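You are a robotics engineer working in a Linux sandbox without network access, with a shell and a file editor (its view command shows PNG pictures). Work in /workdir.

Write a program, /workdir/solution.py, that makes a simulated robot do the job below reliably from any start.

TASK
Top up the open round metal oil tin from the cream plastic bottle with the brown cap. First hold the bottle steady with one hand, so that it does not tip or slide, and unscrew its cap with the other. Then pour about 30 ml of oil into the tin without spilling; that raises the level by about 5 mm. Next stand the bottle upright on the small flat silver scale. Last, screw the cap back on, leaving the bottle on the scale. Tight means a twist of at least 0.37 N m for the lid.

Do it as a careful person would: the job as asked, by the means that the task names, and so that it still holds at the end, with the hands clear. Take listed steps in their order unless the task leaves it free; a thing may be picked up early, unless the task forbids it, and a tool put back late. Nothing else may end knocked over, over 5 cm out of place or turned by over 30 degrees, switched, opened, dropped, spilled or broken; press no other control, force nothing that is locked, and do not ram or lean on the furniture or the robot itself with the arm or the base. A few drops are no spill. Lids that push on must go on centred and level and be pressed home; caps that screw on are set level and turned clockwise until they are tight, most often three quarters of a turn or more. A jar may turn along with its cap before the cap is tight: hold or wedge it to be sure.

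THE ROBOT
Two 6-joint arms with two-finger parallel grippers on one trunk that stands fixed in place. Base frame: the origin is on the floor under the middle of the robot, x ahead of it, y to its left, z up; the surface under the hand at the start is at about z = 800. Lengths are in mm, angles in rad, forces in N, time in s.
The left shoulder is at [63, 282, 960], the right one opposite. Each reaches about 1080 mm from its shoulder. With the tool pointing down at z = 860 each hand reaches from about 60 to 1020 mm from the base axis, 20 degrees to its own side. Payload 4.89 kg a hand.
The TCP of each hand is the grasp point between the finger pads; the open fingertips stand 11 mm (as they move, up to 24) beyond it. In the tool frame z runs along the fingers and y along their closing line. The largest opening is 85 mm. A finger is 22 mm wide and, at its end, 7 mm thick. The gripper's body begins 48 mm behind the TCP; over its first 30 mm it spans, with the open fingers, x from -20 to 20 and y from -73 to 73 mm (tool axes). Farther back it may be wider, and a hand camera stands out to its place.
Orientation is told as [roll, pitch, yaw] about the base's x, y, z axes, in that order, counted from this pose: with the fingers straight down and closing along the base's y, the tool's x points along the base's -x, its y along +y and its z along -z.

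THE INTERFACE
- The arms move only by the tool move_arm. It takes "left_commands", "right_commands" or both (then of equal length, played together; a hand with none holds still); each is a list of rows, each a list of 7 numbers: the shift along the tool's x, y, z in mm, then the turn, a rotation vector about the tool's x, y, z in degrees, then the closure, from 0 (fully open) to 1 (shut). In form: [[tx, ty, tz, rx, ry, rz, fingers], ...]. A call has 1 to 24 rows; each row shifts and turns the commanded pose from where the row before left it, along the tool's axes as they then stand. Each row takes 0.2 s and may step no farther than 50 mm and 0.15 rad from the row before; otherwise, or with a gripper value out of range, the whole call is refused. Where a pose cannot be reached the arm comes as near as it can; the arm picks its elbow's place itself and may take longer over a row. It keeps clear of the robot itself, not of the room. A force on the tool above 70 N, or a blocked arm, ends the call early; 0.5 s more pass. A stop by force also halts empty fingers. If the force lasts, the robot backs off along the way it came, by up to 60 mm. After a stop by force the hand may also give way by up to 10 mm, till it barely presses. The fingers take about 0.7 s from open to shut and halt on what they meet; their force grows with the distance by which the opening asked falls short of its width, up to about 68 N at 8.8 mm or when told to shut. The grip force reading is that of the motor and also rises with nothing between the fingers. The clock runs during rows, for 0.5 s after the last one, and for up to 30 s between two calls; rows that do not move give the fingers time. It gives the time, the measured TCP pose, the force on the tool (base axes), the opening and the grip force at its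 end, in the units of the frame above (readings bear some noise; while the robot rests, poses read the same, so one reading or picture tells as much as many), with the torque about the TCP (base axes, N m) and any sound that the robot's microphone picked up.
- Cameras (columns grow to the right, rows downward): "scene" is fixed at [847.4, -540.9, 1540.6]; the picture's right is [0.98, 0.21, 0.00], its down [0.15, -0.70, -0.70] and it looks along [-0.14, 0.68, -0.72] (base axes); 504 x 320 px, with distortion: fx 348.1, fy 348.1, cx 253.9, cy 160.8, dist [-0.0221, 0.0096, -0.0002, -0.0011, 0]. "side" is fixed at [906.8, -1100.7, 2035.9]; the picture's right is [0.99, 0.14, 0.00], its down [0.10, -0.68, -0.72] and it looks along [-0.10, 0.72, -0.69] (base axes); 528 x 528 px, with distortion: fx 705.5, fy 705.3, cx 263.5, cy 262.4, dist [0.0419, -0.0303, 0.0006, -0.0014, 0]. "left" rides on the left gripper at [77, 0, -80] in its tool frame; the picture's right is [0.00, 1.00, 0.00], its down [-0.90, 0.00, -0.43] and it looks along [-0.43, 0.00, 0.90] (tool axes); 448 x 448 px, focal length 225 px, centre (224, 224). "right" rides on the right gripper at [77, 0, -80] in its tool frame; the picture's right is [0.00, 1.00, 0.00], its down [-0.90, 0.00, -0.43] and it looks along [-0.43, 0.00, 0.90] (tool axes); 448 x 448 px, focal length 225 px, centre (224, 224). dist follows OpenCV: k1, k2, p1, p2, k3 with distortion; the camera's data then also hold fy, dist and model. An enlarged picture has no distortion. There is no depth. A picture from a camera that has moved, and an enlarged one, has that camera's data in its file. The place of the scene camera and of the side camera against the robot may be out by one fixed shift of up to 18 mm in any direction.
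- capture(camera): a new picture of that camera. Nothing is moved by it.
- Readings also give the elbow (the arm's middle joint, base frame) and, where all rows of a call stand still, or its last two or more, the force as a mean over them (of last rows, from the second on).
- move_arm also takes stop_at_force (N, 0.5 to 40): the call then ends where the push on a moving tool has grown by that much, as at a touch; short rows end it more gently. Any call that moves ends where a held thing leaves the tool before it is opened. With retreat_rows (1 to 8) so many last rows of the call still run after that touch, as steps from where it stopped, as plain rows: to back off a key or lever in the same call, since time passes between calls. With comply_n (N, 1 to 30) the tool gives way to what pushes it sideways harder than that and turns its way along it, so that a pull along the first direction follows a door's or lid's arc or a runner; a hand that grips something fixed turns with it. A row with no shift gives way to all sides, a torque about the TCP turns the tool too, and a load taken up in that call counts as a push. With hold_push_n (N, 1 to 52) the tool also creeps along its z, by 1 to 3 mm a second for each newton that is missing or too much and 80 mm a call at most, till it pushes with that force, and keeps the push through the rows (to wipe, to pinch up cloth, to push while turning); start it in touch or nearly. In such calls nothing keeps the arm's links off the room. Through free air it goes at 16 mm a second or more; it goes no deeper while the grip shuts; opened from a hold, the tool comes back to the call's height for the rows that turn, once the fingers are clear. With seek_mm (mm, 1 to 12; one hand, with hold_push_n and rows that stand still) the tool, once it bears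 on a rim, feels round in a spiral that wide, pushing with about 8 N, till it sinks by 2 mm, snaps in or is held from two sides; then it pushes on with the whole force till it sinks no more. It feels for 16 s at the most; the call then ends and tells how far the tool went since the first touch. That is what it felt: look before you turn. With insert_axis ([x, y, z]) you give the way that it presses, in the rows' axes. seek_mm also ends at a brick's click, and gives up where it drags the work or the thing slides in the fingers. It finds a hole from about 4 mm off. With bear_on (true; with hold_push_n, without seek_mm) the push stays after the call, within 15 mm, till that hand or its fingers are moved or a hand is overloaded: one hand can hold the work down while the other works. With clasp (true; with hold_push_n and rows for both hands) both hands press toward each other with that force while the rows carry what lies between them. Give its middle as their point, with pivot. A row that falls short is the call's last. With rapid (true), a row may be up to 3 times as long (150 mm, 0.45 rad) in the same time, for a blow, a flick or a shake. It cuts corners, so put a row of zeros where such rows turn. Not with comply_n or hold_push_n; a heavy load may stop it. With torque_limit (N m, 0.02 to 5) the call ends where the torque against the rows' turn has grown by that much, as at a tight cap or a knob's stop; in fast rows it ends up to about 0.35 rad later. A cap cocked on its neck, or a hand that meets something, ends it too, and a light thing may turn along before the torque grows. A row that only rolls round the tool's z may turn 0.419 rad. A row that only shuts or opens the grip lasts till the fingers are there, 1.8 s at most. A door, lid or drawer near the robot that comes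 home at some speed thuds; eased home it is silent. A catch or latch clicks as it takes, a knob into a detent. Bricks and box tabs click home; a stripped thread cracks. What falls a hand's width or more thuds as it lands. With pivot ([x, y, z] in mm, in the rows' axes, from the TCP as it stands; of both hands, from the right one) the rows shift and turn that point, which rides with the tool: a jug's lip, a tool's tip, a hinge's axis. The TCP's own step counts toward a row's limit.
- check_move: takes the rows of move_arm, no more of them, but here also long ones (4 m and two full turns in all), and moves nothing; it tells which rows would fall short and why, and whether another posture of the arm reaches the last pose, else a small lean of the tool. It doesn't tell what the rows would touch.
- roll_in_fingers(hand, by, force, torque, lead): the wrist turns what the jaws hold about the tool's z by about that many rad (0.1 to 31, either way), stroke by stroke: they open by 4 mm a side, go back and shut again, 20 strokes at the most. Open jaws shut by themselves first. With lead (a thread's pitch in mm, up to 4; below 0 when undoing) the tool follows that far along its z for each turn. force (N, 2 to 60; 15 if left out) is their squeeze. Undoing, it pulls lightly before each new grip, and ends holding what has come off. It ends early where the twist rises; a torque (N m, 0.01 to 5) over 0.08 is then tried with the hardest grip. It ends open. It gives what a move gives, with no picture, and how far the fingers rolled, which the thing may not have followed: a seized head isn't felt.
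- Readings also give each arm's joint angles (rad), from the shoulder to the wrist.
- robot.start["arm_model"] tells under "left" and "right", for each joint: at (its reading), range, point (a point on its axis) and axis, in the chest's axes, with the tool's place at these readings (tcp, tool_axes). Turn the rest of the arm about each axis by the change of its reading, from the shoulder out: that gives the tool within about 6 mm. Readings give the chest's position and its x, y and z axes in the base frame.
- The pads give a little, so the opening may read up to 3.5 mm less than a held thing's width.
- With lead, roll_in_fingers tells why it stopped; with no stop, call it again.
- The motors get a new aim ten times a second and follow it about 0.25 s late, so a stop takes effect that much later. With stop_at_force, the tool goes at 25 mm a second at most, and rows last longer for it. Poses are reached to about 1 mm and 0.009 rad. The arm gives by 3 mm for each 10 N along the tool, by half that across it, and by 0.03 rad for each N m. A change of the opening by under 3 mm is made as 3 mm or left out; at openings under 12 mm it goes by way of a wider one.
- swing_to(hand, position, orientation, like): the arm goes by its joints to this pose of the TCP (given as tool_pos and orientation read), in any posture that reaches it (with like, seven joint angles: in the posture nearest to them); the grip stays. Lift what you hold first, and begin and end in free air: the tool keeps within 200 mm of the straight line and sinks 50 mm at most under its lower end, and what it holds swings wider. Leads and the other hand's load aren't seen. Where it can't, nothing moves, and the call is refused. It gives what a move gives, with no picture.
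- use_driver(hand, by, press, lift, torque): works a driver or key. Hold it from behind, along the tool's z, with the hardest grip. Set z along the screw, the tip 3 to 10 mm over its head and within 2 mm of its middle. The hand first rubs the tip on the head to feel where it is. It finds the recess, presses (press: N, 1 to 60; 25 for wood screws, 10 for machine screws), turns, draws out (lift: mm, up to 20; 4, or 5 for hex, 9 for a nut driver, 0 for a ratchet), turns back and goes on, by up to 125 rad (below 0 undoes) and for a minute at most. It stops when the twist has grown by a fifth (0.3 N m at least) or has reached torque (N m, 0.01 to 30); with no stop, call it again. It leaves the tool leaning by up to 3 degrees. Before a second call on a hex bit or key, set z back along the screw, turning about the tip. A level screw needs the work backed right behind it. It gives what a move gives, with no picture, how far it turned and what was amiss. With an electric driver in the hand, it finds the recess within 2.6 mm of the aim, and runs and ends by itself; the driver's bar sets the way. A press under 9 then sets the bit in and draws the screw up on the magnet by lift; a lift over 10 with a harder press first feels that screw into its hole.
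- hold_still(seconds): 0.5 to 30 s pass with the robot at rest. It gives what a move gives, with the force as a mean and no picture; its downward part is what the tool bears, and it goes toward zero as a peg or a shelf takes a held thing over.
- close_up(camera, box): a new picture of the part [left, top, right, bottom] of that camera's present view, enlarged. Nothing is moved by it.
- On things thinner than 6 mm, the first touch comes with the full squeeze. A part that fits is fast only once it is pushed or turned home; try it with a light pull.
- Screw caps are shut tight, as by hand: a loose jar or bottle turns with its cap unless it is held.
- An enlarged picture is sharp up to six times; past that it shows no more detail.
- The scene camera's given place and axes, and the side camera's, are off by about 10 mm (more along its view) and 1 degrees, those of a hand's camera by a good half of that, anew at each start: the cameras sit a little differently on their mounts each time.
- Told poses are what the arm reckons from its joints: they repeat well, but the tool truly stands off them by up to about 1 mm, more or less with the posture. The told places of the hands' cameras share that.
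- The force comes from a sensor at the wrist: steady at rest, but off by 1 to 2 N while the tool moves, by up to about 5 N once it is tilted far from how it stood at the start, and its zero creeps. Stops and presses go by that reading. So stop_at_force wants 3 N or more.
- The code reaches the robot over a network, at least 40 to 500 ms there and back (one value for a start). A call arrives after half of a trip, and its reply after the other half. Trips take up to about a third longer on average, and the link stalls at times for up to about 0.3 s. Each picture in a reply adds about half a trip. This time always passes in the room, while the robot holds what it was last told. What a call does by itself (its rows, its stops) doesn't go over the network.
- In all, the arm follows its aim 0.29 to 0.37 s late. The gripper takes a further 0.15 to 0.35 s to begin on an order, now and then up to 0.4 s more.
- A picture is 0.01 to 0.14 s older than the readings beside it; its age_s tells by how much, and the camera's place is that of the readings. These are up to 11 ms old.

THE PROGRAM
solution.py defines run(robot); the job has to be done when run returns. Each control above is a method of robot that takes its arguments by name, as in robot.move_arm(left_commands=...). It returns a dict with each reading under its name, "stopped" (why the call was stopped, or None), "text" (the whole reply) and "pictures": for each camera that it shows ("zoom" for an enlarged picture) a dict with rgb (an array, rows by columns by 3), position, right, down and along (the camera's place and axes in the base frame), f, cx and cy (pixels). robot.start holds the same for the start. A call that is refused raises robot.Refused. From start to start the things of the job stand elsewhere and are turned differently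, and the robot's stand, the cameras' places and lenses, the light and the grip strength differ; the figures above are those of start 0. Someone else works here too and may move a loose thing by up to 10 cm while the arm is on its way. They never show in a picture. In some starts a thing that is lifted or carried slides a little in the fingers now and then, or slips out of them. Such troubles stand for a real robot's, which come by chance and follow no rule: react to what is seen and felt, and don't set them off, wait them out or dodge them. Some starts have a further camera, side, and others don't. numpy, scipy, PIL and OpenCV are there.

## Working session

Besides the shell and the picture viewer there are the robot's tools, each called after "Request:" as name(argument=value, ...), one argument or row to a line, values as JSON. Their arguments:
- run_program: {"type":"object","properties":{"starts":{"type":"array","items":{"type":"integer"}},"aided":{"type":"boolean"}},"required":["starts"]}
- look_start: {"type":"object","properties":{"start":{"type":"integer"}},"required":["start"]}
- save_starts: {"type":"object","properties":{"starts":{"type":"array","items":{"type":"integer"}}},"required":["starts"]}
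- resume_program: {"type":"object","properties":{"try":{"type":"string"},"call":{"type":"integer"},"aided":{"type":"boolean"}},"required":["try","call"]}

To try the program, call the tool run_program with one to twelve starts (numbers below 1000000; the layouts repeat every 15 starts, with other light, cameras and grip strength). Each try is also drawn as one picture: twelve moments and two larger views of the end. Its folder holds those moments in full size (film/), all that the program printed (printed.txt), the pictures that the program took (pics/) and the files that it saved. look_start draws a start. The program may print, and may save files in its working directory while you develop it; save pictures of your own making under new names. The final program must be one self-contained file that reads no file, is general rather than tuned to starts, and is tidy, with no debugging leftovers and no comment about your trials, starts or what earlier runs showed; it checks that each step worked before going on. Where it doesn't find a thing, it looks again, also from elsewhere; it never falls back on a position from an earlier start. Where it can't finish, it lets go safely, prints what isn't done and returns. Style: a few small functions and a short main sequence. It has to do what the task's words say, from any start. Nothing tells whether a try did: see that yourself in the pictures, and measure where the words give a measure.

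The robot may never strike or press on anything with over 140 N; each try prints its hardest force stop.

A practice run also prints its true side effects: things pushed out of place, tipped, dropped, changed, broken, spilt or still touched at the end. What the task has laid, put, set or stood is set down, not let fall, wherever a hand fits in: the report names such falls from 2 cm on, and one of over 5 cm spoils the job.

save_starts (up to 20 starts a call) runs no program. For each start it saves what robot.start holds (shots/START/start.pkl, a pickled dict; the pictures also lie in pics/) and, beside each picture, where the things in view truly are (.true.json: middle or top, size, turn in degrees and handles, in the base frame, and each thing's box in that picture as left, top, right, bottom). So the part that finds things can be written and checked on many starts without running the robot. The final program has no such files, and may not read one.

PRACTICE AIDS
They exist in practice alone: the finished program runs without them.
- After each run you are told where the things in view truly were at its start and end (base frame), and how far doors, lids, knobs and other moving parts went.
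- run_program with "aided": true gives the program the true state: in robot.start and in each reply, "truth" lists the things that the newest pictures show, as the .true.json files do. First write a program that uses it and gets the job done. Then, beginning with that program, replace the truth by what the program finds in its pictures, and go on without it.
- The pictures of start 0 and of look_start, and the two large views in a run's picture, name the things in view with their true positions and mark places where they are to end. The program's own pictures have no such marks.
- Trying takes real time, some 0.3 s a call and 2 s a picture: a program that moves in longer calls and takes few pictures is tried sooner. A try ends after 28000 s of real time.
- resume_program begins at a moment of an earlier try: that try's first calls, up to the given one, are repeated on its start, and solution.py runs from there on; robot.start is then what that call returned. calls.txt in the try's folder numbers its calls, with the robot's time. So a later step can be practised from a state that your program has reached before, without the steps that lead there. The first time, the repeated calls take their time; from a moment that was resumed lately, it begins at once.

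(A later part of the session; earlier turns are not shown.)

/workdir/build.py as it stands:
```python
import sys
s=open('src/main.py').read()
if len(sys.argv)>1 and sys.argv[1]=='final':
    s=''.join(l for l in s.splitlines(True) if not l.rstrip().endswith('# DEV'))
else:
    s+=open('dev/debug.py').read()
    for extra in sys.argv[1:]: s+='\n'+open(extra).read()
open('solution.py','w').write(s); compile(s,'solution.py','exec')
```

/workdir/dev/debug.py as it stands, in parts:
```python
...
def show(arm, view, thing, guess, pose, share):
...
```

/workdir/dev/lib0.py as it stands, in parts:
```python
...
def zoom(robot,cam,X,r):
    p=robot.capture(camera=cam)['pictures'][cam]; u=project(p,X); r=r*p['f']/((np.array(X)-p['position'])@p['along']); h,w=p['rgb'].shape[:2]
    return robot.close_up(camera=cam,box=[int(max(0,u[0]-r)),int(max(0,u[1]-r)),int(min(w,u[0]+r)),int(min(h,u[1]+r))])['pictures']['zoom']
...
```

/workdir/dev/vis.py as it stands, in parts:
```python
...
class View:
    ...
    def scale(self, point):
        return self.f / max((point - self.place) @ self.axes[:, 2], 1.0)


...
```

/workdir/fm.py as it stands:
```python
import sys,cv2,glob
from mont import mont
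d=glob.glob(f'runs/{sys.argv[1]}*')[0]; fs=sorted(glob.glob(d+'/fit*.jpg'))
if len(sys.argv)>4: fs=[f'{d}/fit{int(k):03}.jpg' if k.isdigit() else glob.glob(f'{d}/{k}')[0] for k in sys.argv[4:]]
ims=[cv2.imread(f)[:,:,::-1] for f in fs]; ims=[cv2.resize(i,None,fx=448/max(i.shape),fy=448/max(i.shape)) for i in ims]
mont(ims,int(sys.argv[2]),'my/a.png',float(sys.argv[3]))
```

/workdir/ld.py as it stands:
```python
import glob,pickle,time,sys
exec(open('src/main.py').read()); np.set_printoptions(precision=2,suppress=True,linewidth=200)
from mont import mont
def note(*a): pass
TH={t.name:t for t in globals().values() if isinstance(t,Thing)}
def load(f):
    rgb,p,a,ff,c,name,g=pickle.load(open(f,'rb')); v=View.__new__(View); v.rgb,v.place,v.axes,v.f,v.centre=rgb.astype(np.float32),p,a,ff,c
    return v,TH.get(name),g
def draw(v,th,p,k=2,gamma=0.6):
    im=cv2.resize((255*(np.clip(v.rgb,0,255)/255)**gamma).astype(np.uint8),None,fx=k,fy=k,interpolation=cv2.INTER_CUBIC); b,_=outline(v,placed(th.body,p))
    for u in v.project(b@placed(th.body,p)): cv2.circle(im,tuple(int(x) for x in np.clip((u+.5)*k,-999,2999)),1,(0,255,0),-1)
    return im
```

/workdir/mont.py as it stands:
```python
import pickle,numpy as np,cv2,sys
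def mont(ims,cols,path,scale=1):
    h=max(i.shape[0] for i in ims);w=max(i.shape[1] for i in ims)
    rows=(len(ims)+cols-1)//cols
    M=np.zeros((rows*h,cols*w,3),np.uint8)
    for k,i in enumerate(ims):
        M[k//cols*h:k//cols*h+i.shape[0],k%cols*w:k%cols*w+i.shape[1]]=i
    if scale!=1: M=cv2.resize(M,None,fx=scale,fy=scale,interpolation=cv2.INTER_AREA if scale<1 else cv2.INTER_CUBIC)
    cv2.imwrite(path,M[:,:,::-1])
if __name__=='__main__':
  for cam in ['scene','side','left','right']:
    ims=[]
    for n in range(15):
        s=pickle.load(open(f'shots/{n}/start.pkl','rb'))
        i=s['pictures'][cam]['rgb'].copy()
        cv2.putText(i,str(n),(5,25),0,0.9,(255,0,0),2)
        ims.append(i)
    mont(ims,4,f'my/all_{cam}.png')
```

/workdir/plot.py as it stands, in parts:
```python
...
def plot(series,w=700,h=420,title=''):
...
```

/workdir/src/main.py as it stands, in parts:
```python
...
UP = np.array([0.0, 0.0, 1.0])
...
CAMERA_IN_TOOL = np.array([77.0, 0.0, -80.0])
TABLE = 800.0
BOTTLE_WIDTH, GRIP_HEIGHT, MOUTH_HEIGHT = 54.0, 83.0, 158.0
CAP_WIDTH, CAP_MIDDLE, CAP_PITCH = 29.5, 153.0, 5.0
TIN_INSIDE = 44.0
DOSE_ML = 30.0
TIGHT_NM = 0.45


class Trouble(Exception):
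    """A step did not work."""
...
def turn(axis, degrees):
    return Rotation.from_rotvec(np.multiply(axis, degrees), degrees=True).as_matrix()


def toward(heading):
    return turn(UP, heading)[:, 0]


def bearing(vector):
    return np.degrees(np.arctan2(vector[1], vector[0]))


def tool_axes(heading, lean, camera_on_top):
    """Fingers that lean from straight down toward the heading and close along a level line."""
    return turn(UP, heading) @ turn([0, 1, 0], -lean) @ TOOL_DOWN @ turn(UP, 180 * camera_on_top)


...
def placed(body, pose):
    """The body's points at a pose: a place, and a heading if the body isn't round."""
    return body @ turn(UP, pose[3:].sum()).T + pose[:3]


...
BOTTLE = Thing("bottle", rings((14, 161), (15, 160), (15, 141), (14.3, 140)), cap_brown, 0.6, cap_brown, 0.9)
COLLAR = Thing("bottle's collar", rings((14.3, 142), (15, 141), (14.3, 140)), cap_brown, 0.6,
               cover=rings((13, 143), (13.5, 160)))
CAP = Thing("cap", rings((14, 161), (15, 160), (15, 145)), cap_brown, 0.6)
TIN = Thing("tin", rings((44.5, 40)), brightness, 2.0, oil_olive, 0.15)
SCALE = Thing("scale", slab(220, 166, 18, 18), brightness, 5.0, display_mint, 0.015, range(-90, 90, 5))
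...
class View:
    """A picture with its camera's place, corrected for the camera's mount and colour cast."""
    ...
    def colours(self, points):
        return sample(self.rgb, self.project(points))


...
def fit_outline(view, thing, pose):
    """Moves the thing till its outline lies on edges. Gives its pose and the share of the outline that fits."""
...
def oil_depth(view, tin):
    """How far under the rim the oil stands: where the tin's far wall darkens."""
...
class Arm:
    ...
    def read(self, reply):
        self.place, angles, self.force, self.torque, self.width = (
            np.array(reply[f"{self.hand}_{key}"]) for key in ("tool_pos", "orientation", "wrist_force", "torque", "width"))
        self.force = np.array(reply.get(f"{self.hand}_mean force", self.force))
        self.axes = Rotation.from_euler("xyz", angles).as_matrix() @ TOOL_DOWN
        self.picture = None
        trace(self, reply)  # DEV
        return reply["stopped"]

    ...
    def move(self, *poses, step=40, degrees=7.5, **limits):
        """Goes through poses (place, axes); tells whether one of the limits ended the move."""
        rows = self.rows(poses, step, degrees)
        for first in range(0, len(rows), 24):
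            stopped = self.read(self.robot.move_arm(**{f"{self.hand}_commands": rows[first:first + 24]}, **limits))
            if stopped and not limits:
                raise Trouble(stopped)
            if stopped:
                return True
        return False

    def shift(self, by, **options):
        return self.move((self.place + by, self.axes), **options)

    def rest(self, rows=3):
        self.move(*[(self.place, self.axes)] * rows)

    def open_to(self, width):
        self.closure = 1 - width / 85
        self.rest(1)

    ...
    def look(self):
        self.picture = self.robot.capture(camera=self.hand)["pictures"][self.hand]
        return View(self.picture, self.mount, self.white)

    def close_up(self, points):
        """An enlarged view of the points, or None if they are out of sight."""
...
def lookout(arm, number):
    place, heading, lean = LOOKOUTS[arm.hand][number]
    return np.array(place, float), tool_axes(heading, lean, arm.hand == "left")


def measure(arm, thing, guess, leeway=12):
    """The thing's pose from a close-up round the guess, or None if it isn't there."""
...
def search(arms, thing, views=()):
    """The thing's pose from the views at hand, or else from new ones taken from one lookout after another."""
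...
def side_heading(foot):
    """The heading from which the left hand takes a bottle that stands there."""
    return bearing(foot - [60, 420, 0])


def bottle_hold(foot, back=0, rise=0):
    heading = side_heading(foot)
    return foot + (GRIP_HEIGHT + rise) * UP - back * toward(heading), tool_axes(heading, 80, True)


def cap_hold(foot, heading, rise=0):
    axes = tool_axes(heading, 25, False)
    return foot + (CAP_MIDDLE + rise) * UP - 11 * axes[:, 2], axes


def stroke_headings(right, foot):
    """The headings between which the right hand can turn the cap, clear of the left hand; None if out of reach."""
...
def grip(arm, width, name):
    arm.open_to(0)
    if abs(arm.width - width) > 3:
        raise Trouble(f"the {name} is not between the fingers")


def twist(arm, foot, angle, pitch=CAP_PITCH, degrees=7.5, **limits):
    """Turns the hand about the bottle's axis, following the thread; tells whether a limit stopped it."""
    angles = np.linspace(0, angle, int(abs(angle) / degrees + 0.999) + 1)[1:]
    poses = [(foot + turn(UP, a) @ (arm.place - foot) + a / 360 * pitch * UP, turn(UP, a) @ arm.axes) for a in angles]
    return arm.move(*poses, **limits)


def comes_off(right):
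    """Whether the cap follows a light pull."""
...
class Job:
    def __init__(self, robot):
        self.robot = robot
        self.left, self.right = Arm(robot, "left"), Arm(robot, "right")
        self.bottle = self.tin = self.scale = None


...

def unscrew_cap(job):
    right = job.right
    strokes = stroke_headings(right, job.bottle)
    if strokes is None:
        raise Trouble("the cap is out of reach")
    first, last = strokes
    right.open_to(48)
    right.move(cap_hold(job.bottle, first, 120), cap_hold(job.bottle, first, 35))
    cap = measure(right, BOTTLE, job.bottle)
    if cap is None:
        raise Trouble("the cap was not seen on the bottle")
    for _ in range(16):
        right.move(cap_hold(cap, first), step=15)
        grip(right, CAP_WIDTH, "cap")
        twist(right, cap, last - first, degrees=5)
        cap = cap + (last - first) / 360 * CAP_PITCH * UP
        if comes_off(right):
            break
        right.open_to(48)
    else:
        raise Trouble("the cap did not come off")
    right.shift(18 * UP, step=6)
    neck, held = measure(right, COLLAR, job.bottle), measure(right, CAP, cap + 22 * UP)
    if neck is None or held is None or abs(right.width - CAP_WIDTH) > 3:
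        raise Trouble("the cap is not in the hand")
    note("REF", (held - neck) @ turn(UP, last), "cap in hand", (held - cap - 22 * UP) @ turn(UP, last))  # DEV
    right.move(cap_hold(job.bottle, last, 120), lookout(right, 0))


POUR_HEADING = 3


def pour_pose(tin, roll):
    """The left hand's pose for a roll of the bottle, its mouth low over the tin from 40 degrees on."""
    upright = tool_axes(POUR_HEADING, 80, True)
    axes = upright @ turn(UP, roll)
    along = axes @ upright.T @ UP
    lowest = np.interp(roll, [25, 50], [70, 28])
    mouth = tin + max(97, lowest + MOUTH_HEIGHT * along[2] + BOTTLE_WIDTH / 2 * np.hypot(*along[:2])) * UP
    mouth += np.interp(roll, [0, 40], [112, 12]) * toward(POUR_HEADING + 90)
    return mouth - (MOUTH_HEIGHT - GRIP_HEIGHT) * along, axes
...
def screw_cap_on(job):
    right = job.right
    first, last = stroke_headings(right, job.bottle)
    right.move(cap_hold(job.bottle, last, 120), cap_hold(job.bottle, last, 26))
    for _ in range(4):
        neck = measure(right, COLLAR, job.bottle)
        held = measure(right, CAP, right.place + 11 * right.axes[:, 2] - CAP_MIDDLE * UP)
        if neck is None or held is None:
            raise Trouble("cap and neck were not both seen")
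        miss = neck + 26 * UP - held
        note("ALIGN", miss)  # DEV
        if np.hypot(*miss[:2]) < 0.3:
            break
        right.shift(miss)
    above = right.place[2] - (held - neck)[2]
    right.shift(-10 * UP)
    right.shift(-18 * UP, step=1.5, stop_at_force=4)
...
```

View /workdir/my/a.png

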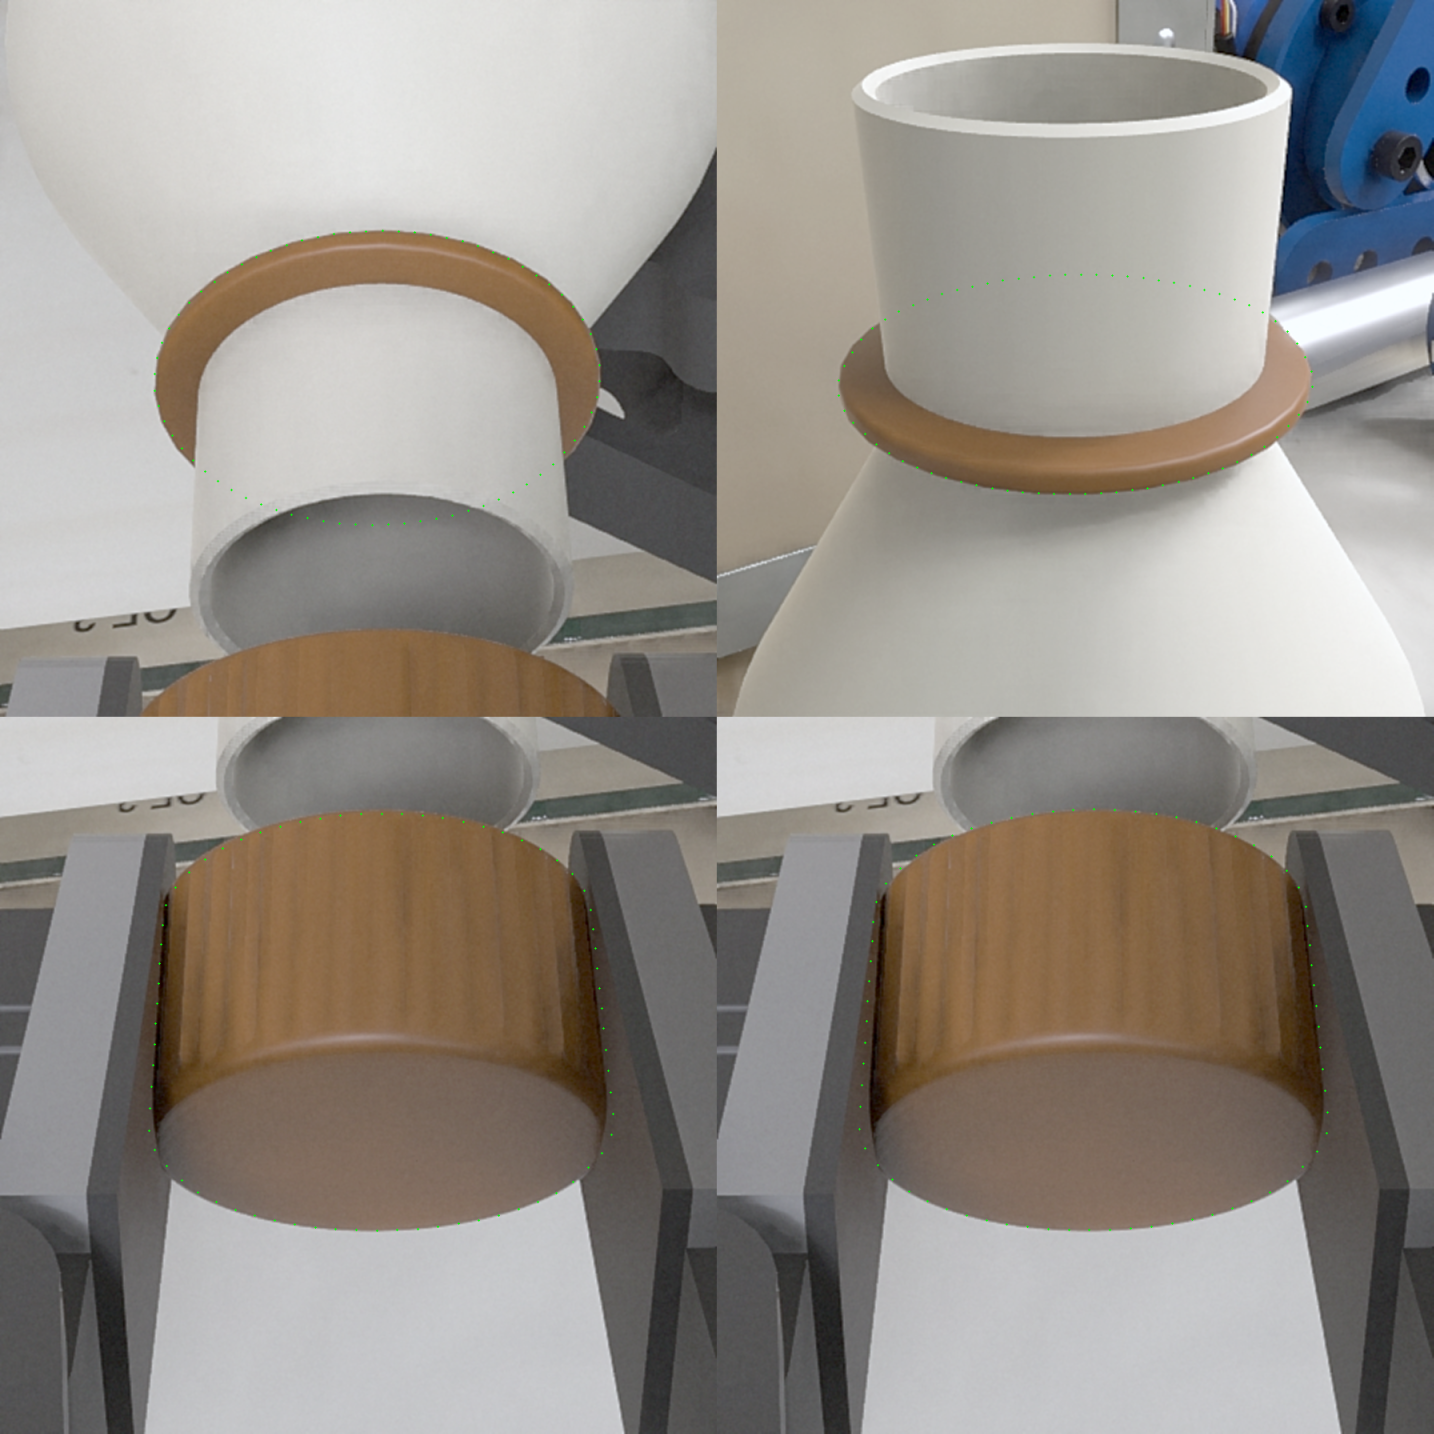

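```bash
cd /workdir && python - <<'E'
s=open('src/main.py').read()
s=s.replace('''(15, 145)), cap_brown, 0.6)''','''(15, 145)), brightness, 0.6)''')
s=s.replace('''    note("REF", (held - neck) @ turn(UP, last), "cap in hand", (held - cap - 22 * UP) @ turn(UP, last))  # DEV
''','''    note("REF", (held - neck) @ turn(UP, last), "neck-cap", (neck - cap) @ turn(UP, last))  # DEV
    job.cap_in_hand = (np.r_[neck[:2], right.place[2] + 11 * right.axes[2, 2] - CAP_MIDDLE] - right.place) @ right.axes
    note("INHAND", job.cap_in_hand + CAP_MIDDLE * UP @ right.axes, (held + CAP_MIDDLE * UP - right.place) @ right.axes)  # DEV
''')
s=s.replace('''        held = measure(right, CAP, right.place + 11 * right.axes[:, 2] - CAP_MIDDLE * UP)
        if neck is None or held is None:
''','''        held = right.place + right.axes @ job.cap_in_hand
        seen = measure(right, CAP, held)  # DEV
        note("INHAND", (seen + CAP_MIDDLE * UP - right.place) @ right.axes if seen is not None else None)  # DEV
        if neck is None or held is None:
''')
open('src/main.py','w').write(s)
E
python build.py
```

```text
(no output)
```

Request:
run_program(
  starts=[5],
)

```text
start 5: the program ran to its end; ended at 328 s after 247 calls; force stops 0; side effects: none; picture: runs/011_start5/film.png
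truly, at the start (base frame, mm): bottle of rust guard oil middle [789.0, 53.0, 879.0], turned -107.0 degrees; open oil tin middle [942.0, 131.0, 820.0], turned 132.0 degrees; small parts scale pan top [953.0, -100.0, 818.0], turned -90.0 degrees; cleaning sponge middle [640.0, -180.0, 816.0]; round boring tool bit middle [527.0, -15.0, 806.0], turned -90.0 degrees; lid middle [789.0, 53.0, 953.0], turned -107.0 degrees; round boring tool bit middle [617.0, -15.0, 806.0], turned -90.0 degrees; steel parts tray middle [550.0, 145.0, 817.0], turned -90.0 degrees; spanner middle [793.0, -120.0, 804.0], turned -89.0 degrees
truly, at the end (base frame, mm): bottle of rust guard oil middle [921.0, -97.0, 897.0], turned -108.0 degrees; open oil tin middle [942.0, 131.0, 820.0], turned 132.0 degrees; small parts scale pan top [953.0, -100.0, 818.0], turned -90.0 degrees; lid middle [921.0, -97.0, 972.0], turned -71.0 degrees; spanner middle [793.0, -120.0, 804.0], turned -89.0 degrees; small parts scale tare button middle [849.0, -155.0, 819.0], slid to -0.0 (shut 0.0, open 2.0); small parts scale middle [935.0, -100.0, 809.0], turned -90.0 degrees; round boring tool bit middle [617.0, -15.0, 806.0], turned -90.0 degrees; cleaning sponge middle [640.0, -180.0, 816.0]; round boring tool bit middle [527.0, -15.0, 806.0], turned -90.0 degrees; oiling brush middle [600.0, -500.0, 808.0], turned -90.0 degrees; steel parts tray middle [550.0, 145.0, 817.0], turned -90.0 degrees; nozzle of the short torch neck middle [810.0, -482.0, 809.0], turned -148.0 degrees; nozzle of the long torch neck middle [796.0, -510.0, 809.0], turned -128.0 degrees; short torch neck middle [843.0, -501.0, 809.0], turned -148.0 degrees; bag of torch necks and nozzles middle [864.0, -511.0, 805.0]
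truly, parts that move: small parts scale tare button slides from 0 (shut) to 2 (open) mm: -0 at the start, -0 to -0 on the way, -0 at the end; bearing ring of the feed bracket turns from 0 (shut) to 360 (open) degrees: 0 at the start, 0 to 0 on the way, 0 at the end; wing nut of the short-handled threaded sleeve turns from -1440 (shut) to 7743 (open) degrees: -0.3 at the start, -0.3 to -0.3 on the way, -0.3 at the end; lead screw turns from 0 (shut) to -24840 (open) degrees: -0 at the start, -0 to -0 on the way, -0 at the end
```

```bash
cd /workdir && grep -v '   \. ' runs/011_start5/log.txt | tail -n +19 | grep -v 'POUR seek.* 0\.[01]' | cut -c1-150; grep -A60 'SEAT' runs/011_start5/log.txt | grep -B3 -A3 -i 'stopped' | cut -c1-130; python fm.py 011 4 0.7 $(cd runs/011_start5; ls weigh*) 14 16
```

```text
  79.5    pull -7.2
  94.9    pull -6.8
 110.2    pull 0.6
 111.7    fit 9 right bottle's collar [788.93  53.45 799.91] d [-0.27  1.38  0.43] 1.0
 111.7    fit 10 right cap [790.12  55.08 825.14] d [ 0.27  2.86 -1.55] 0.6
 111.7 REF [ 1.83 -0.83 25.23] neck-cap [ 1.02  1.15 -4.78]
 111.7 INHAND [-0.51  1.33 11.25] [-1.47  0.49 13.5 ]
 116.2 == lift
 118.1 == stand_on_scale
 118.1    spot scale 925.0 -100.0 0 0.782
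 118.1    fit 11 right scale [ 929.64 -102.4   801.21   -0.21] d [ 4.64 -2.4   1.21 -0.21] 0.93
 127.0    fit 12 left bottle's collar [920.69 -97.2  817.43] d [-0.38  0.06 -0.57] 0.93
 135.4 == pour_oil
 137.3    fit 13 left bottle's collar [919.9  -98.14 887.39] d [-0.4  -0.54  0.19] 0.91
 144.9    fit 14 right tin [944.08 133.14 798.16] d [-3.3   3.03  2.31] 0.92
 144.9 DEPTH 27.17218924369258
 148.6 POUR seek 45 -0.47
 150.1 POUR seek 47 -0.24
 153.0 POUR seek 51 -0.18
 154.5 POUR seek 53 -0.39
 156.0 POUR seek 55 -0.16
 157.5 POUR seek 57 -0.42
 159.0 POUR seek 59 -0.16
 160.5 POUR seek 61 -0.26
 161.9 POUR seek 63 -0.18
 163.4 POUR seek 65 -0.21
 164.9 POUR seek 67 -0.34
 166.4 POUR seek 69 -0.36
 167.9 POUR seek 71 -0.27
 169.3 POUR seek 73 -0.4
 170.8 POUR seek 75 -0.1
 172.3 POUR seek 77 -0.2
 178.2 POUR seek 85 -0.18
 181.2 POUR seek 89 4.96
 182.9 POUR hold 89 13.31
 184.6 POUR hold 89 18.21
 186.3 POUR hold 89 21.42
 187.9 POUR hold 89 22.54
 189.6 POUR hold 89 25.13
 191.3 POUR hold 89 25.67
 192.8 POUR step 90.5 28.5
 194.7 POUR back 76.5 30.68
 196.9 POUR back 76.5 28.03
 199.2 POUR back 76.5 28.12
 204.6 POUR end 76.5 28.0
 204.6    fit 15 right tin [944.3 133.1 798.1] d [ 0.22 -0.04 -0.06] 0.99
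 204.6    fit 16 left bottle's collar [938.57 245.09 868.2 ] d [ 0.27 -0.71  0.1 ] 0.84
 209.2 == stand_on_scale
 209.2    spot scale 927.5 -100.0 0 0.795
 209.2    fit 17 right scale [ 929.94 -102.37  801.41   -0.22] d [ 2.44 -2.37  1.41 -0.22] 0.94
 219.3    fit 18 left bottle's collar [921.59 -97.55 817.44] d [ 0.22 -0.33 -0.56] 0.93
 227.5 == screw_cap_on
 230.7    fit 19 right bottle's collar [921.93 -97.33 816.87] d [ 0.34  0.22 -0.57] 0.98
 230.7    fit 20 right cap [ 910.46 -109.81  940.74] d [-4.95 -9.65  2.39] 0.31
 230.7 INHAND None
 230.7 ALIGN [  6.51   2.84 -95.49]
 233.4    fit 21 right bottle's collar [921.82 -97.65 817.79] d [ 0.24 -0.09  0.35] 1.0
 233.4    fit 22 right cap [921.39 -95.85 841.18] d [-0.01  1.71 -2.37] 0.74
 233.4 INHAND [-0.84  0.33 14.02]
 233.4 ALIGN [ 0.42 -0.08  0.24]
 235.7    fit 23 right bottle's collar [921.64 -97.61 817.72] d [ 0.05 -0.05  0.28] 1.0
 235.7    fit 24 right cap [921.96 -96.   841.9 ] d [ 0.12  1.89 -1.05] 0.75
 235.7 INHAND [-1.32  0.51 12.78]
 235.7 ALIGN [-0.2   0.29  0.78]
 237.9    fit 25 right bottle's collar [921.62 -97.66 817.77] d [ 0.04 -0.11  0.33] 1.0
 237.9    fit 26 right cap [921.98 -96.01 841.8 ] d [ 0.14  1.98 -1.84] 0.74
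 237.9 INHAND [-1.07  0.53 13.54]
 237.9 ALIGN [-0.21  0.33  0.13]
 244.2 SEAT 3.9747059065987287
 304.1 TIGHT 0.18 [0.   0.   0.64]
 306.8 TIGHT 0.38 [0.   0.   0.64]
 309.4 TIGHT 0.49 [0.   0.   0.64]
 312.0 TIGHT 0.53 [0.   0.   0.64]
 314.7 TIGHT 0.5399999999999999 [0.   0.   0.64]
 317.3 TIGHT 0.5 [0.   0.   0.64]
 320.2    fit 27 left bottle [921.08 -97.82 817.45] d [-0.51 -0.27  0.01] 0.71
 320.2 == let_go
 295.4       . r [ 920.7 -102.5  982. ] F [ 0.6 -1.3 -0.6] T [0.19 0.05 0.02] w 48.0  
 297.1       . r [ 920.6 -102.   982.1] F [ 0.3  -1.67  0.02] T [0.21 0.05 0.03] w 29.2  
 298.6       . r [ 920.6 -102.   982.1] F [ 0.23 -1.66  0.29] T [0.23 0.05 0.03] w 29.2  
 301.5       . r [ 919.3 -101.5  981.8] F [ 0.6 -1.3  0.7] T [ 0.23  0.04 -0.07] w 29.2 stopped in row 7 (right hand): the torque 
 302.6       . r [ 919.2 -101.7  981.8] F [ 0.8 -1.7  0.1] T [0.2  0.09 0.19] w 29.2  
 304.1       . r [ 919.2 -101.7  981.8] F [ 0.78 -1.89  0.02] T [0.24 0.12 0.21] w 29.2  
 304.1 TIGHT 0.18 [0.   0.   0.64]
```

View /workdir/my/a.png

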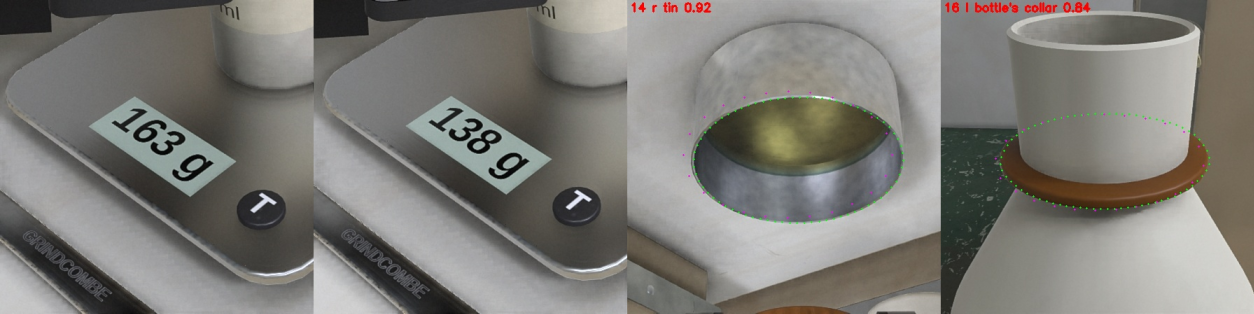

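```bash
cd /workdir && grep -A3 '== screw' runs/011_start5/log.txt | cut -c1-400; grep -B3 -A12 SEAT runs/011_start5/log.txt | cut -c1-140; sed -n 100,106p runs/011_start5/calls.txt | cut -c1-200
```

```text
 227.5 == screw_cap_on
 230.7       . r [ 913.7 -105.  1101.3] F [-0.4 -1.4 -0.8] T [ 0.2  -0.08 -0.04] w 29.2  {'right hand out of reach, approached as far as the arm can': 'row 9 (row 9: joint 3 at its end (1 is at the shoulder); short by 7.0 mm and 0.017 rad)'}
 230.7    fit 19 right bottle's collar [921.93 -97.33 816.87] d [ 0.34  0.22 -0.57] 0.98
 230.7    fit 20 right cap [ 910.46 -109.81  940.74] d [-4.95 -9.65  2.39] 0.31
 240.1       . r [ 919.7 -101.5 1007. ] F [-0.6 -1.4 -0.2] T [ 0.17 -0.1  -0.04] w 29.2  
 241.2       . r [ 920.1 -101.5  997.2] F [ 1.2 -0.4  0. ] T [0.04 0.13 0.05] w 29.2  
 244.2       . r [ 920.4 -101.7  985.1] F [ 0.5 -2.1  0.9] T [0.15 0.02 0.01] w 29.2 stopped in row 11 (right hand): the force on the tool c
 244.2 SEAT 3.9747059065987287
 245.7       . r [ 920.4 -101.7  985.1] F [ 0.46 -1.86  0.57] T [0.13 0.02 0.  ] w 29.2  
 251.4       . r [917.4 -98.7 984.6] F [-0.6 -1.4 -0.4] T [ 0.09 -0.15  0.04] w 29.2  
 252.9       . r [916.5 -98.3 984.5] F [-0.34 -1.1  -0.19] T [ 0.17 -0.04  0.08] w 48.0  
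 255.6       . r [ 921.  -101.7  984.3] F [ 0.8 -1.1  0.1] T [0.12 0.08 0.04] w 48.0  
 257.4       . r [ 920.9 -101.8  984.4] F [ 0.53 -1.05 -0.08] T [0.12 0.06 0.04] w 29.2  
 258.9       . r [ 920.9 -101.8  984.4] F [ 0.45 -1.07 -0.05] T [0.15 0.05 0.03] w 29.2  
 264.6       . r [917.9 -99.1 984. ] F [ 0.8 -1.  -0.7] T [0.14 0.07 0.1 ] w 29.2  
 266.3       . r [917.9 -99.1 984. ] F [ 0.97 -0.96 -0.83] T [0.17 0.1  0.08] w 48.8  
 268.8       . r [ 920.2 -102.   983.5] F [-0.2 -0.7  0.1] T [ 0.07 -0.04 -0.03] w 48.8  
 270.6       . r [ 920.2 -102.   983.7] F [ 1.08 -1.11 -0.03] T [ 0.16 -0.03 -0.01] w 29.2  
 272.1       . r [ 920.2 -102.   983.7] F [ 1.74 -1.53 -0.12] T [ 0.16 -0.01  0.01] w 29.2  
 277.8       . r [917.5 -99.  983.1] F [ 1.3 -0.7 -0.1] T [0.09 0.07 0.07] w 29.2  
100 145.9 s close_up
101 148.6 s move_arm
102 148.8 s close_up
103 150.1 s move_arm
104 150.3 s close_up
105 151.6 s move_arm
106 151.8 s close_up
```

```bash
cd /workdir && cat > t16.py <<'E'
exec(open('ld.py').read())
import json
from plot import plot
d='runs/011_start5'; v0,th,g=load(d+'/fit014.pkl'); tin,_=fit_outline(v0,th,g)
calls=[l.split() for l in open(d+'/calls.txt')]
fs=sorted(glob.glob(d+'/pics/*zoom.png')); print(len(fs),[f[-12:-9] for f in fs][-36:])
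sel=[f for f in fs if abs(json.load(open(f[:-3]+'json'))['f']-v0.f)<25 and np.linalg.norm(json.load(open(f[:-3]+'json'))['position']-v0.place)<10][-14:-1]
S=[[],[],[]];ims=[]
for f in sel:
    j=json.load(open(f[:-3]+'json')); v=View.__new__(View); v.__dict__.update(v0.__dict__); v.f=j['f']; v.centre=np.array([j['cx'],j['cy']])-.5
    v.rgb=cv2.imread(f)[:,:,::-1].astype(np.float32); dep=np.arange(18,32,0.05)
    wall=44*np.array([toward(bearing(tin-v.place)+s) for s in range(-45,46)]); C=v.colours(tin+wall+(40-dep)[:,None,None]*UP)
    ims.append(cv2.resize(C.astype(np.uint8),(105,420))); print(f[-12:],oil_depth(v,tin))
    if len(ims)>5:
      for s,c in zip(S,np.moveaxis(np.log(C+20),2,0)): s.append((dep,np.median(c-c[:20].mean(0),1)))
mont([np.hstack([plot(S[0],title='r'),plot(S[2],title='b')]),np.hstack(ims)],1,'my/a.png')
E
python t16.py
```

```text
64 ['149', '152', '154', '156', '158', '160', '162', '165', '167', '169', '171', '173', '175', '178', '180', '182', '184', '186', '188', '191', '193', '196', '197', '199', '203', '208', '212', '219', '220', '224', '225', '228', '229', '232', '233', '279']
169_zoom.png 27.078635657476166
171_zoom.png 26.27806043218666
173_zoom.png 24.914130451869937
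175_zoom.png 24.076841029961773
178_zoom.png 23.577303560379843
180_zoom.png 23.36443649619979
182_zoom.png 22.95160710111877
184_zoom.png 22.86850687144248
186_zoom.png 22.40633286701278
188_zoom.png 22.038876193560924
191_zoom.png 22.47297176178651
193_zoom.png 22.46331829660698
196_zoom.png 22.50874171541859
```

View /workdir/my/a.png

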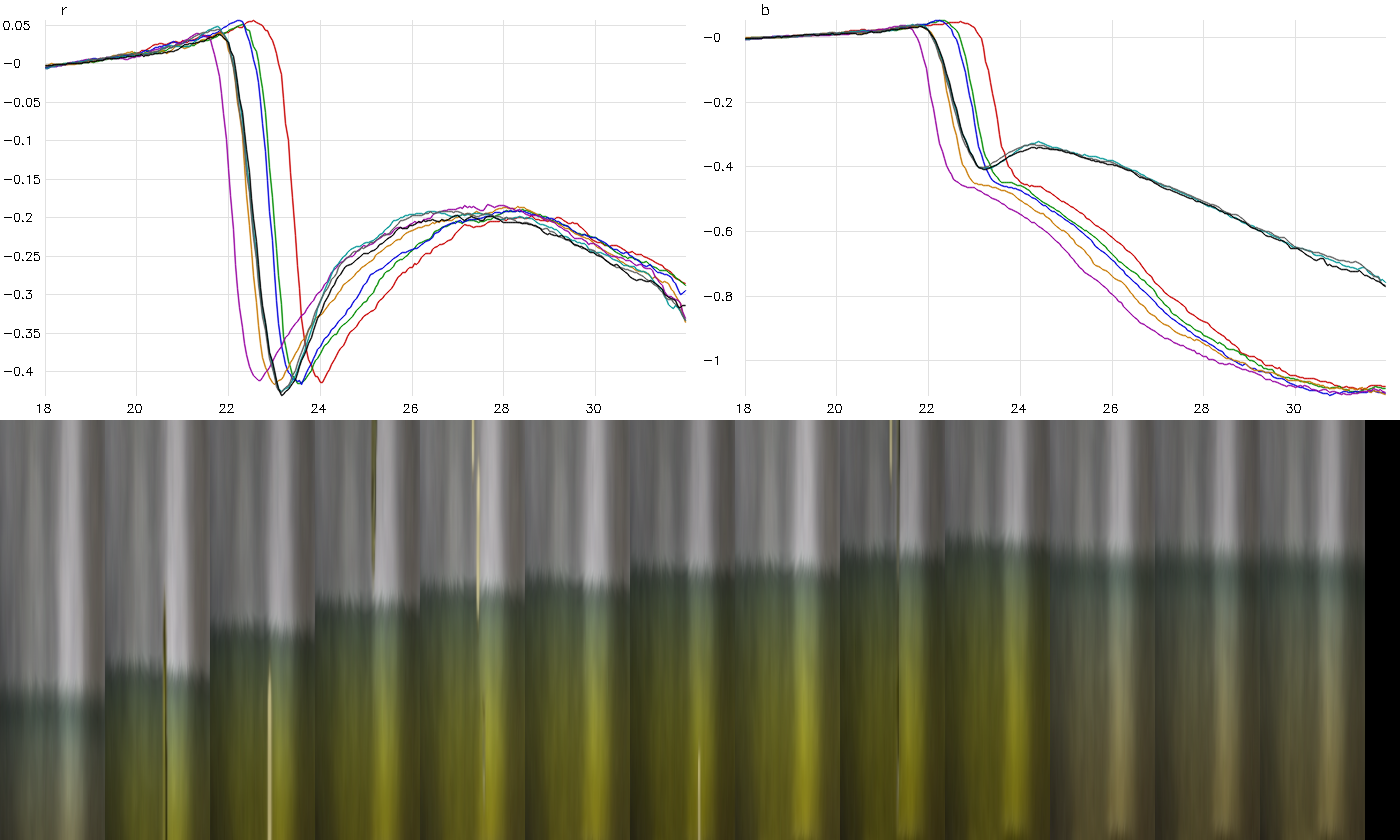

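```bash
cd /workdir && python - <<'E'
s=open('src/main.py').read()
s=s[:s.index('def unscrew_cap(job):')]
s=s.replace('''            if stopped:
                return True
        return False
''','''            if stopped:
                return True
        if np.linalg.norm(self.place - poses[-1][0]) > 10:
            raise Trouble(f"the {self.hand} hand does not reach its aim")
        return False
''')
s=s.replace('''        self.picture = None
        trace''','''        self.time, self.picture = reply["time"], None
        trace''')
s=s.replace('''DOSE_ML = 30.0
TIGHT_NM = 0.45''','''DOSE_ML = 30.0
SWELL_ML = 2.5  # running oil seems to stand higher by this much
POUR_HEADING = 3
TIGHT_NM = 0.37''')
s+='''def unscrew_cap(job):
    right = job.right
    strokes = stroke_headings(right, job.bottle)
    if strokes is None:
        raise Trouble("the cap is out of reach")
    first, last = strokes
    right.open_to(48)
    right.move(cap_hold(job.bottle, first, 45))
    cap = measure(right, BOTTLE, job.bottle)
    if cap is None:
        raise Trouble("the cap was not seen on the bottle")
    for _ in range(16):
        right.move(cap_hold(cap, first), step=15)
        grip(right, CAP_WIDTH, "cap")
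        twist(right, cap, last - first, degrees=5)
        cap = cap + (last - first) / 360 * CAP_PITCH * UP
        if comes_off(right):
            break
        right.open_to(48)
    else:
        raise Trouble("the cap did not come off")
    right.shift(18 * UP, step=6)
    neck, held = measure(right, COLLAR, job.bottle), measure(right, CAP, cap + 22 * UP)
    if neck is None or held is None or abs(right.width - CAP_WIDTH) > 3:
        raise Trouble("the cap is not in the hand")
    job.cap_in_hand = (np.r_[neck[:2], right.place[2] + 11 * right.axes[2, 2] - CAP_MIDDLE] - right.place) @ right.axes
    note("INHAND", job.cap_in_hand + CAP_MIDDLE * UP @ right.axes, (held + CAP_MIDDLE * UP - right.place) @ right.axes)  # DEV
    right.move(cap_hold(job.bottle, last, 45), lookout(right, 0))


def pour_pose(tin, roll):
    """The left hand's pose for a roll of the bottle, its mouth low over the tin from 40 degrees on."""
    upright = tool_axes(POUR_HEADING, 80, True)
    axes = upright @ turn(UP, roll)
    along = axes @ upright.T @ UP
    lowest = np.interp(roll, [25, 50], [70, 28])
    mouth = tin + max(97, lowest + MOUTH_HEIGHT * along[2] + BOTTLE_WIDTH / 2 * np.hypot(*along[:2])) * UP
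    mouth += np.interp(roll, [0, 40], [112, 12]) * toward(POUR_HEADING + 90)
    return mouth - (MOUTH_HEIGHT - GRIP_HEIGHT) * along, axes


def tin_lookout(tin):
    axes = tool_axes(52, 33, False)
    return tin - 235 * toward(52) + 215 * UP - axes @ CAMERA_IN_TOOL, axes


def tilt(job, roll):
    rolls = np.linspace(job.roll, roll, int(abs(roll - job.roll) / 7) + 2)[1:]
    job.left.move(*[pour_pose(job.tin, roll) for roll in rolls])
    job.roll = roll


def oil_in_tin(job):
    """The oil in the tin in ml, counted from a full tin; None if the tin is no longer in its place."""
    view = job.right.close_up(placed(TIN.body, job.tin))
    seen, share = fit_outline(view, TIN, job.tin)
    if share < 0.4 or np.linalg.norm(seen - job.tin) > 8:
        show(job.right, view, TIN, job.tin, seen, share)  # DEV
        return None
    return -oil_depth(view, job.tin) * np.pi * TIN_INSIDE ** 2 / 1000


def come_to_tin(job):
    """Brings the upright bottle beside the tin and the right camera before it."""
    for _ in range(4):
        job.left.move(pour_pose(job.tin, 0), step=25)
        job.right.move(tin_lookout(job.tin))
        aimed, job.tin = job.tin, measure(job.right, TIN, job.tin)
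        if job.tin is None:
            job.tin = search((job.right,), TIN)
        if np.linalg.norm(job.tin - aimed) < 20:
            return
        job.right.move(lookout(job.right, 0))
    raise Trouble("the tin did not stay in place")


def trickle(job, goal):
    """Tilts the bottle only as far as keeps a thin stream running, till the tin will hold the goal."""
    oil, then, rate = oil_in_tin(job), job.left.time, 0.0
    while oil is not None and oil + 1.6 * rate < goal + SWELL_ML and job.roll < 125:
        tilt(job, job.roll + (np.interp(job.roll, [65, 82], [2, 1]) if rate < 0.4 else 0.5 * (rate < 1.2)))
        before, oil = oil, oil_in_tin(job)
        if oil is not None:
            rate, then = max(0.0, (oil - before) / (job.left.time - then)), job.left.time
            note("POUR", round(job.roll, 1), round(oil - goal + DOSE_ML, 1), round(rate, 1)) if oil - goal + DOSE_ML > 0.8 else None  # DEV


def pour_oil(job):
    left, right = job.left, job.right
    left.shift(70 * UP, step=15)
    measure(left, COLLAR, left.place - GRIP_HEIGHT * UP)  # DEV
    come_to_tin(job)
    start = oil_in_tin(job)
    note("START", start)  # DEV
    tilt(job, 45)
    trickle(job, start + DOSE_ML)
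    tilt(job, job.roll - 14)
    left.rest(10)
    note("POURED", round(oil_in_tin(job) - start, 1), "roll", job.roll + 14)  # DEV
    tilt(job, 0)
    measure(left, COLLAR, left.place - GRIP_HEIGHT * UP)  # DEV
    right.move(lookout(right, 0))


def stand_on_scale(job):
    left, right = job.left, job.right
    job.scale = search((right,), SCALE)
    spot = np.r_[job.scale[:2], TABLE + 18] - 10 * toward(side_heading(job.scale[:3]))
    left.move(bottle_hold(spot, 0, 55), bottle_hold(spot, 0, 15), step=25)
    if not left.shift(-30 * UP, step=1.5, stop_at_force=3):
        raise Trouble("the bottle did not meet the scale")
    left.open_to(66)
    foot = measure(left, COLLAR, spot)
    if foot is None:
        raise Trouble("the bottle does not stand on the scale")
    job.bottle = foot
    left.move(bottle_hold(foot))
    grip(left, BOTTLE_WIDTH, "bottle")


def seat_cap(job, heading):
    """Sets the held cap on the neck, feeling round if it meets the rim. Gives the neck's and the cap's place."""
    right = job.right
    right.move(cap_hold(job.bottle, heading, 45), cap_hold(job.bottle, heading, 26))
    neck = measure(right, COLLAR, job.bottle)
    if neck is None:
        raise Trouble("the bottle's neck was not seen")
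    seen = measure(right, CAP, right.place + right.axes @ job.cap_in_hand)  # DEV
    note("INHAND", (seen + CAP_MIDDLE * UP - right.place) @ right.axes if seen is not None else None)  # DEV
    axes = right.axes
    for aside in [0 * UP] + [radius * toward(heading + angle) for radius in (1.5, 3) for angle in (0, 180, 60, 240, 120, 300)]:
        for _ in range(2):
            right.move((neck + aside + 17 * UP - axes @ job.cap_in_hand, axes))
        right.shift(-18 * UP, step=1.5, stop_at_force=4)
        cap = right.place + right.axes @ job.cap_in_hand
        note("SEAT", aside, cap - neck)  # DEV
        if cap[2] - neck[2] < 7.5:
            return neck, np.r_[neck[:2], cap[2]]
        right.shift(5 * UP)
    raise Trouble("the cap did not go on the neck")


def tighten(right, cap):
    """Turns the cap on by single degrees and lets it go. Gives the twist that it bore."""
    loose, twists = right.torque[2], []
    for _ in range(6):
        twist(right, cap, -1)
        twists.append(right.torque[2])
        if twists[-1] - loose > 0.6:
            break
    right.open_to(48)
    note("TIGHT", np.array(twists) - right.torque[2])  # DEV
    return np.mean(twists[-2:]) - right.torque[2]


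def screw_cap_on(job):
    right = job.right
    first, last = stroke_headings(right, job.bottle)
    neck, cap = seat_cap(job, last)
    turned = 0
    for _ in range(14):
        right.open_to(48)
        right.move(cap_hold(cap, last))
        grip(right, CAP_WIDTH, "cap")
        before = bearing(right.axes[:, 2])
        stopped = twist(right, cap, first - last, degrees=2.5, torque_limit=0.35)
        stroke = before - bearing(right.axes[:, 2])
        turned, cap = turned + stroke, cap - stroke / 360 * CAP_PITCH * UP
        if stopped and tighten(right, cap) > TIGHT_NM + 0.03:
            break
    else:
        raise Trouble("the cap did not get tight")
    note("TURNED", round(turned), cap - neck)  # DEV
    right.move(cap_hold(cap, bearing(right.axes[:, 2]), 45))
    measure(job.left, BOTTLE, job.bottle)  # DEV


def let_go(job):
    left, right = job.left, job.right
    right.move(lookout(right, 0))
    left.open_to(85)
    left.move(bottle_hold(job.bottle, 85, 30), bottle_hold(job.bottle, 130, 130))


def run(robot):
    job = Job(robot)
    try:
        for step in (find_things, hold_bottle, unscrew_cap, pour_oil, stand_on_scale, screw_cap_on, let_go):
            note("==", step.__name__)
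            step(job)
    except Trouble as t:
        note("TROUBLE", t); print("TROUBLE", t)
        job.left.look(); job.right.look()
'''
s=s.replace('''        self.bottle = self.tin = self.scale = None
''','''        self.bottle = self.tin = self.scale = self.cap_in_hand = None
        self.roll = 0.0
''')
open('src/main.py','w').write(s)
E
python build.py
cat > summ.py <<'E'
import sys,glob,re
for d in sorted(glob.glob(f'runs/{sys.argv[1]}*'),key=lambda s:int(s.split('start')[1])):
    L=open(d+'/log.txt').read().splitlines(); g=lambda k:[re.sub(r'\s+',' ',l.split(k,1)[1]).strip() for l in L if k in l and '   . ' not in l]
    fits=[(float(l.split()[-1]),l.split()[2]) for l in L if ' fit ' in l]
    print(d[5:],'t',L[-1].split()[0],'pull',','.join(g(' pull')),'| POURED',g('POURED'),'| SEAT',[x[x.rindex('['):] for x in g('SEAT')],'| TURNED',[x.split()[0] for x in g('TURNED')],'| TIGHT',g('TIGHT'),'| low fits',[f for f in fits if f[0]<0.6],g('TROUBLE') or '')
E
```

```text
(no output)
```

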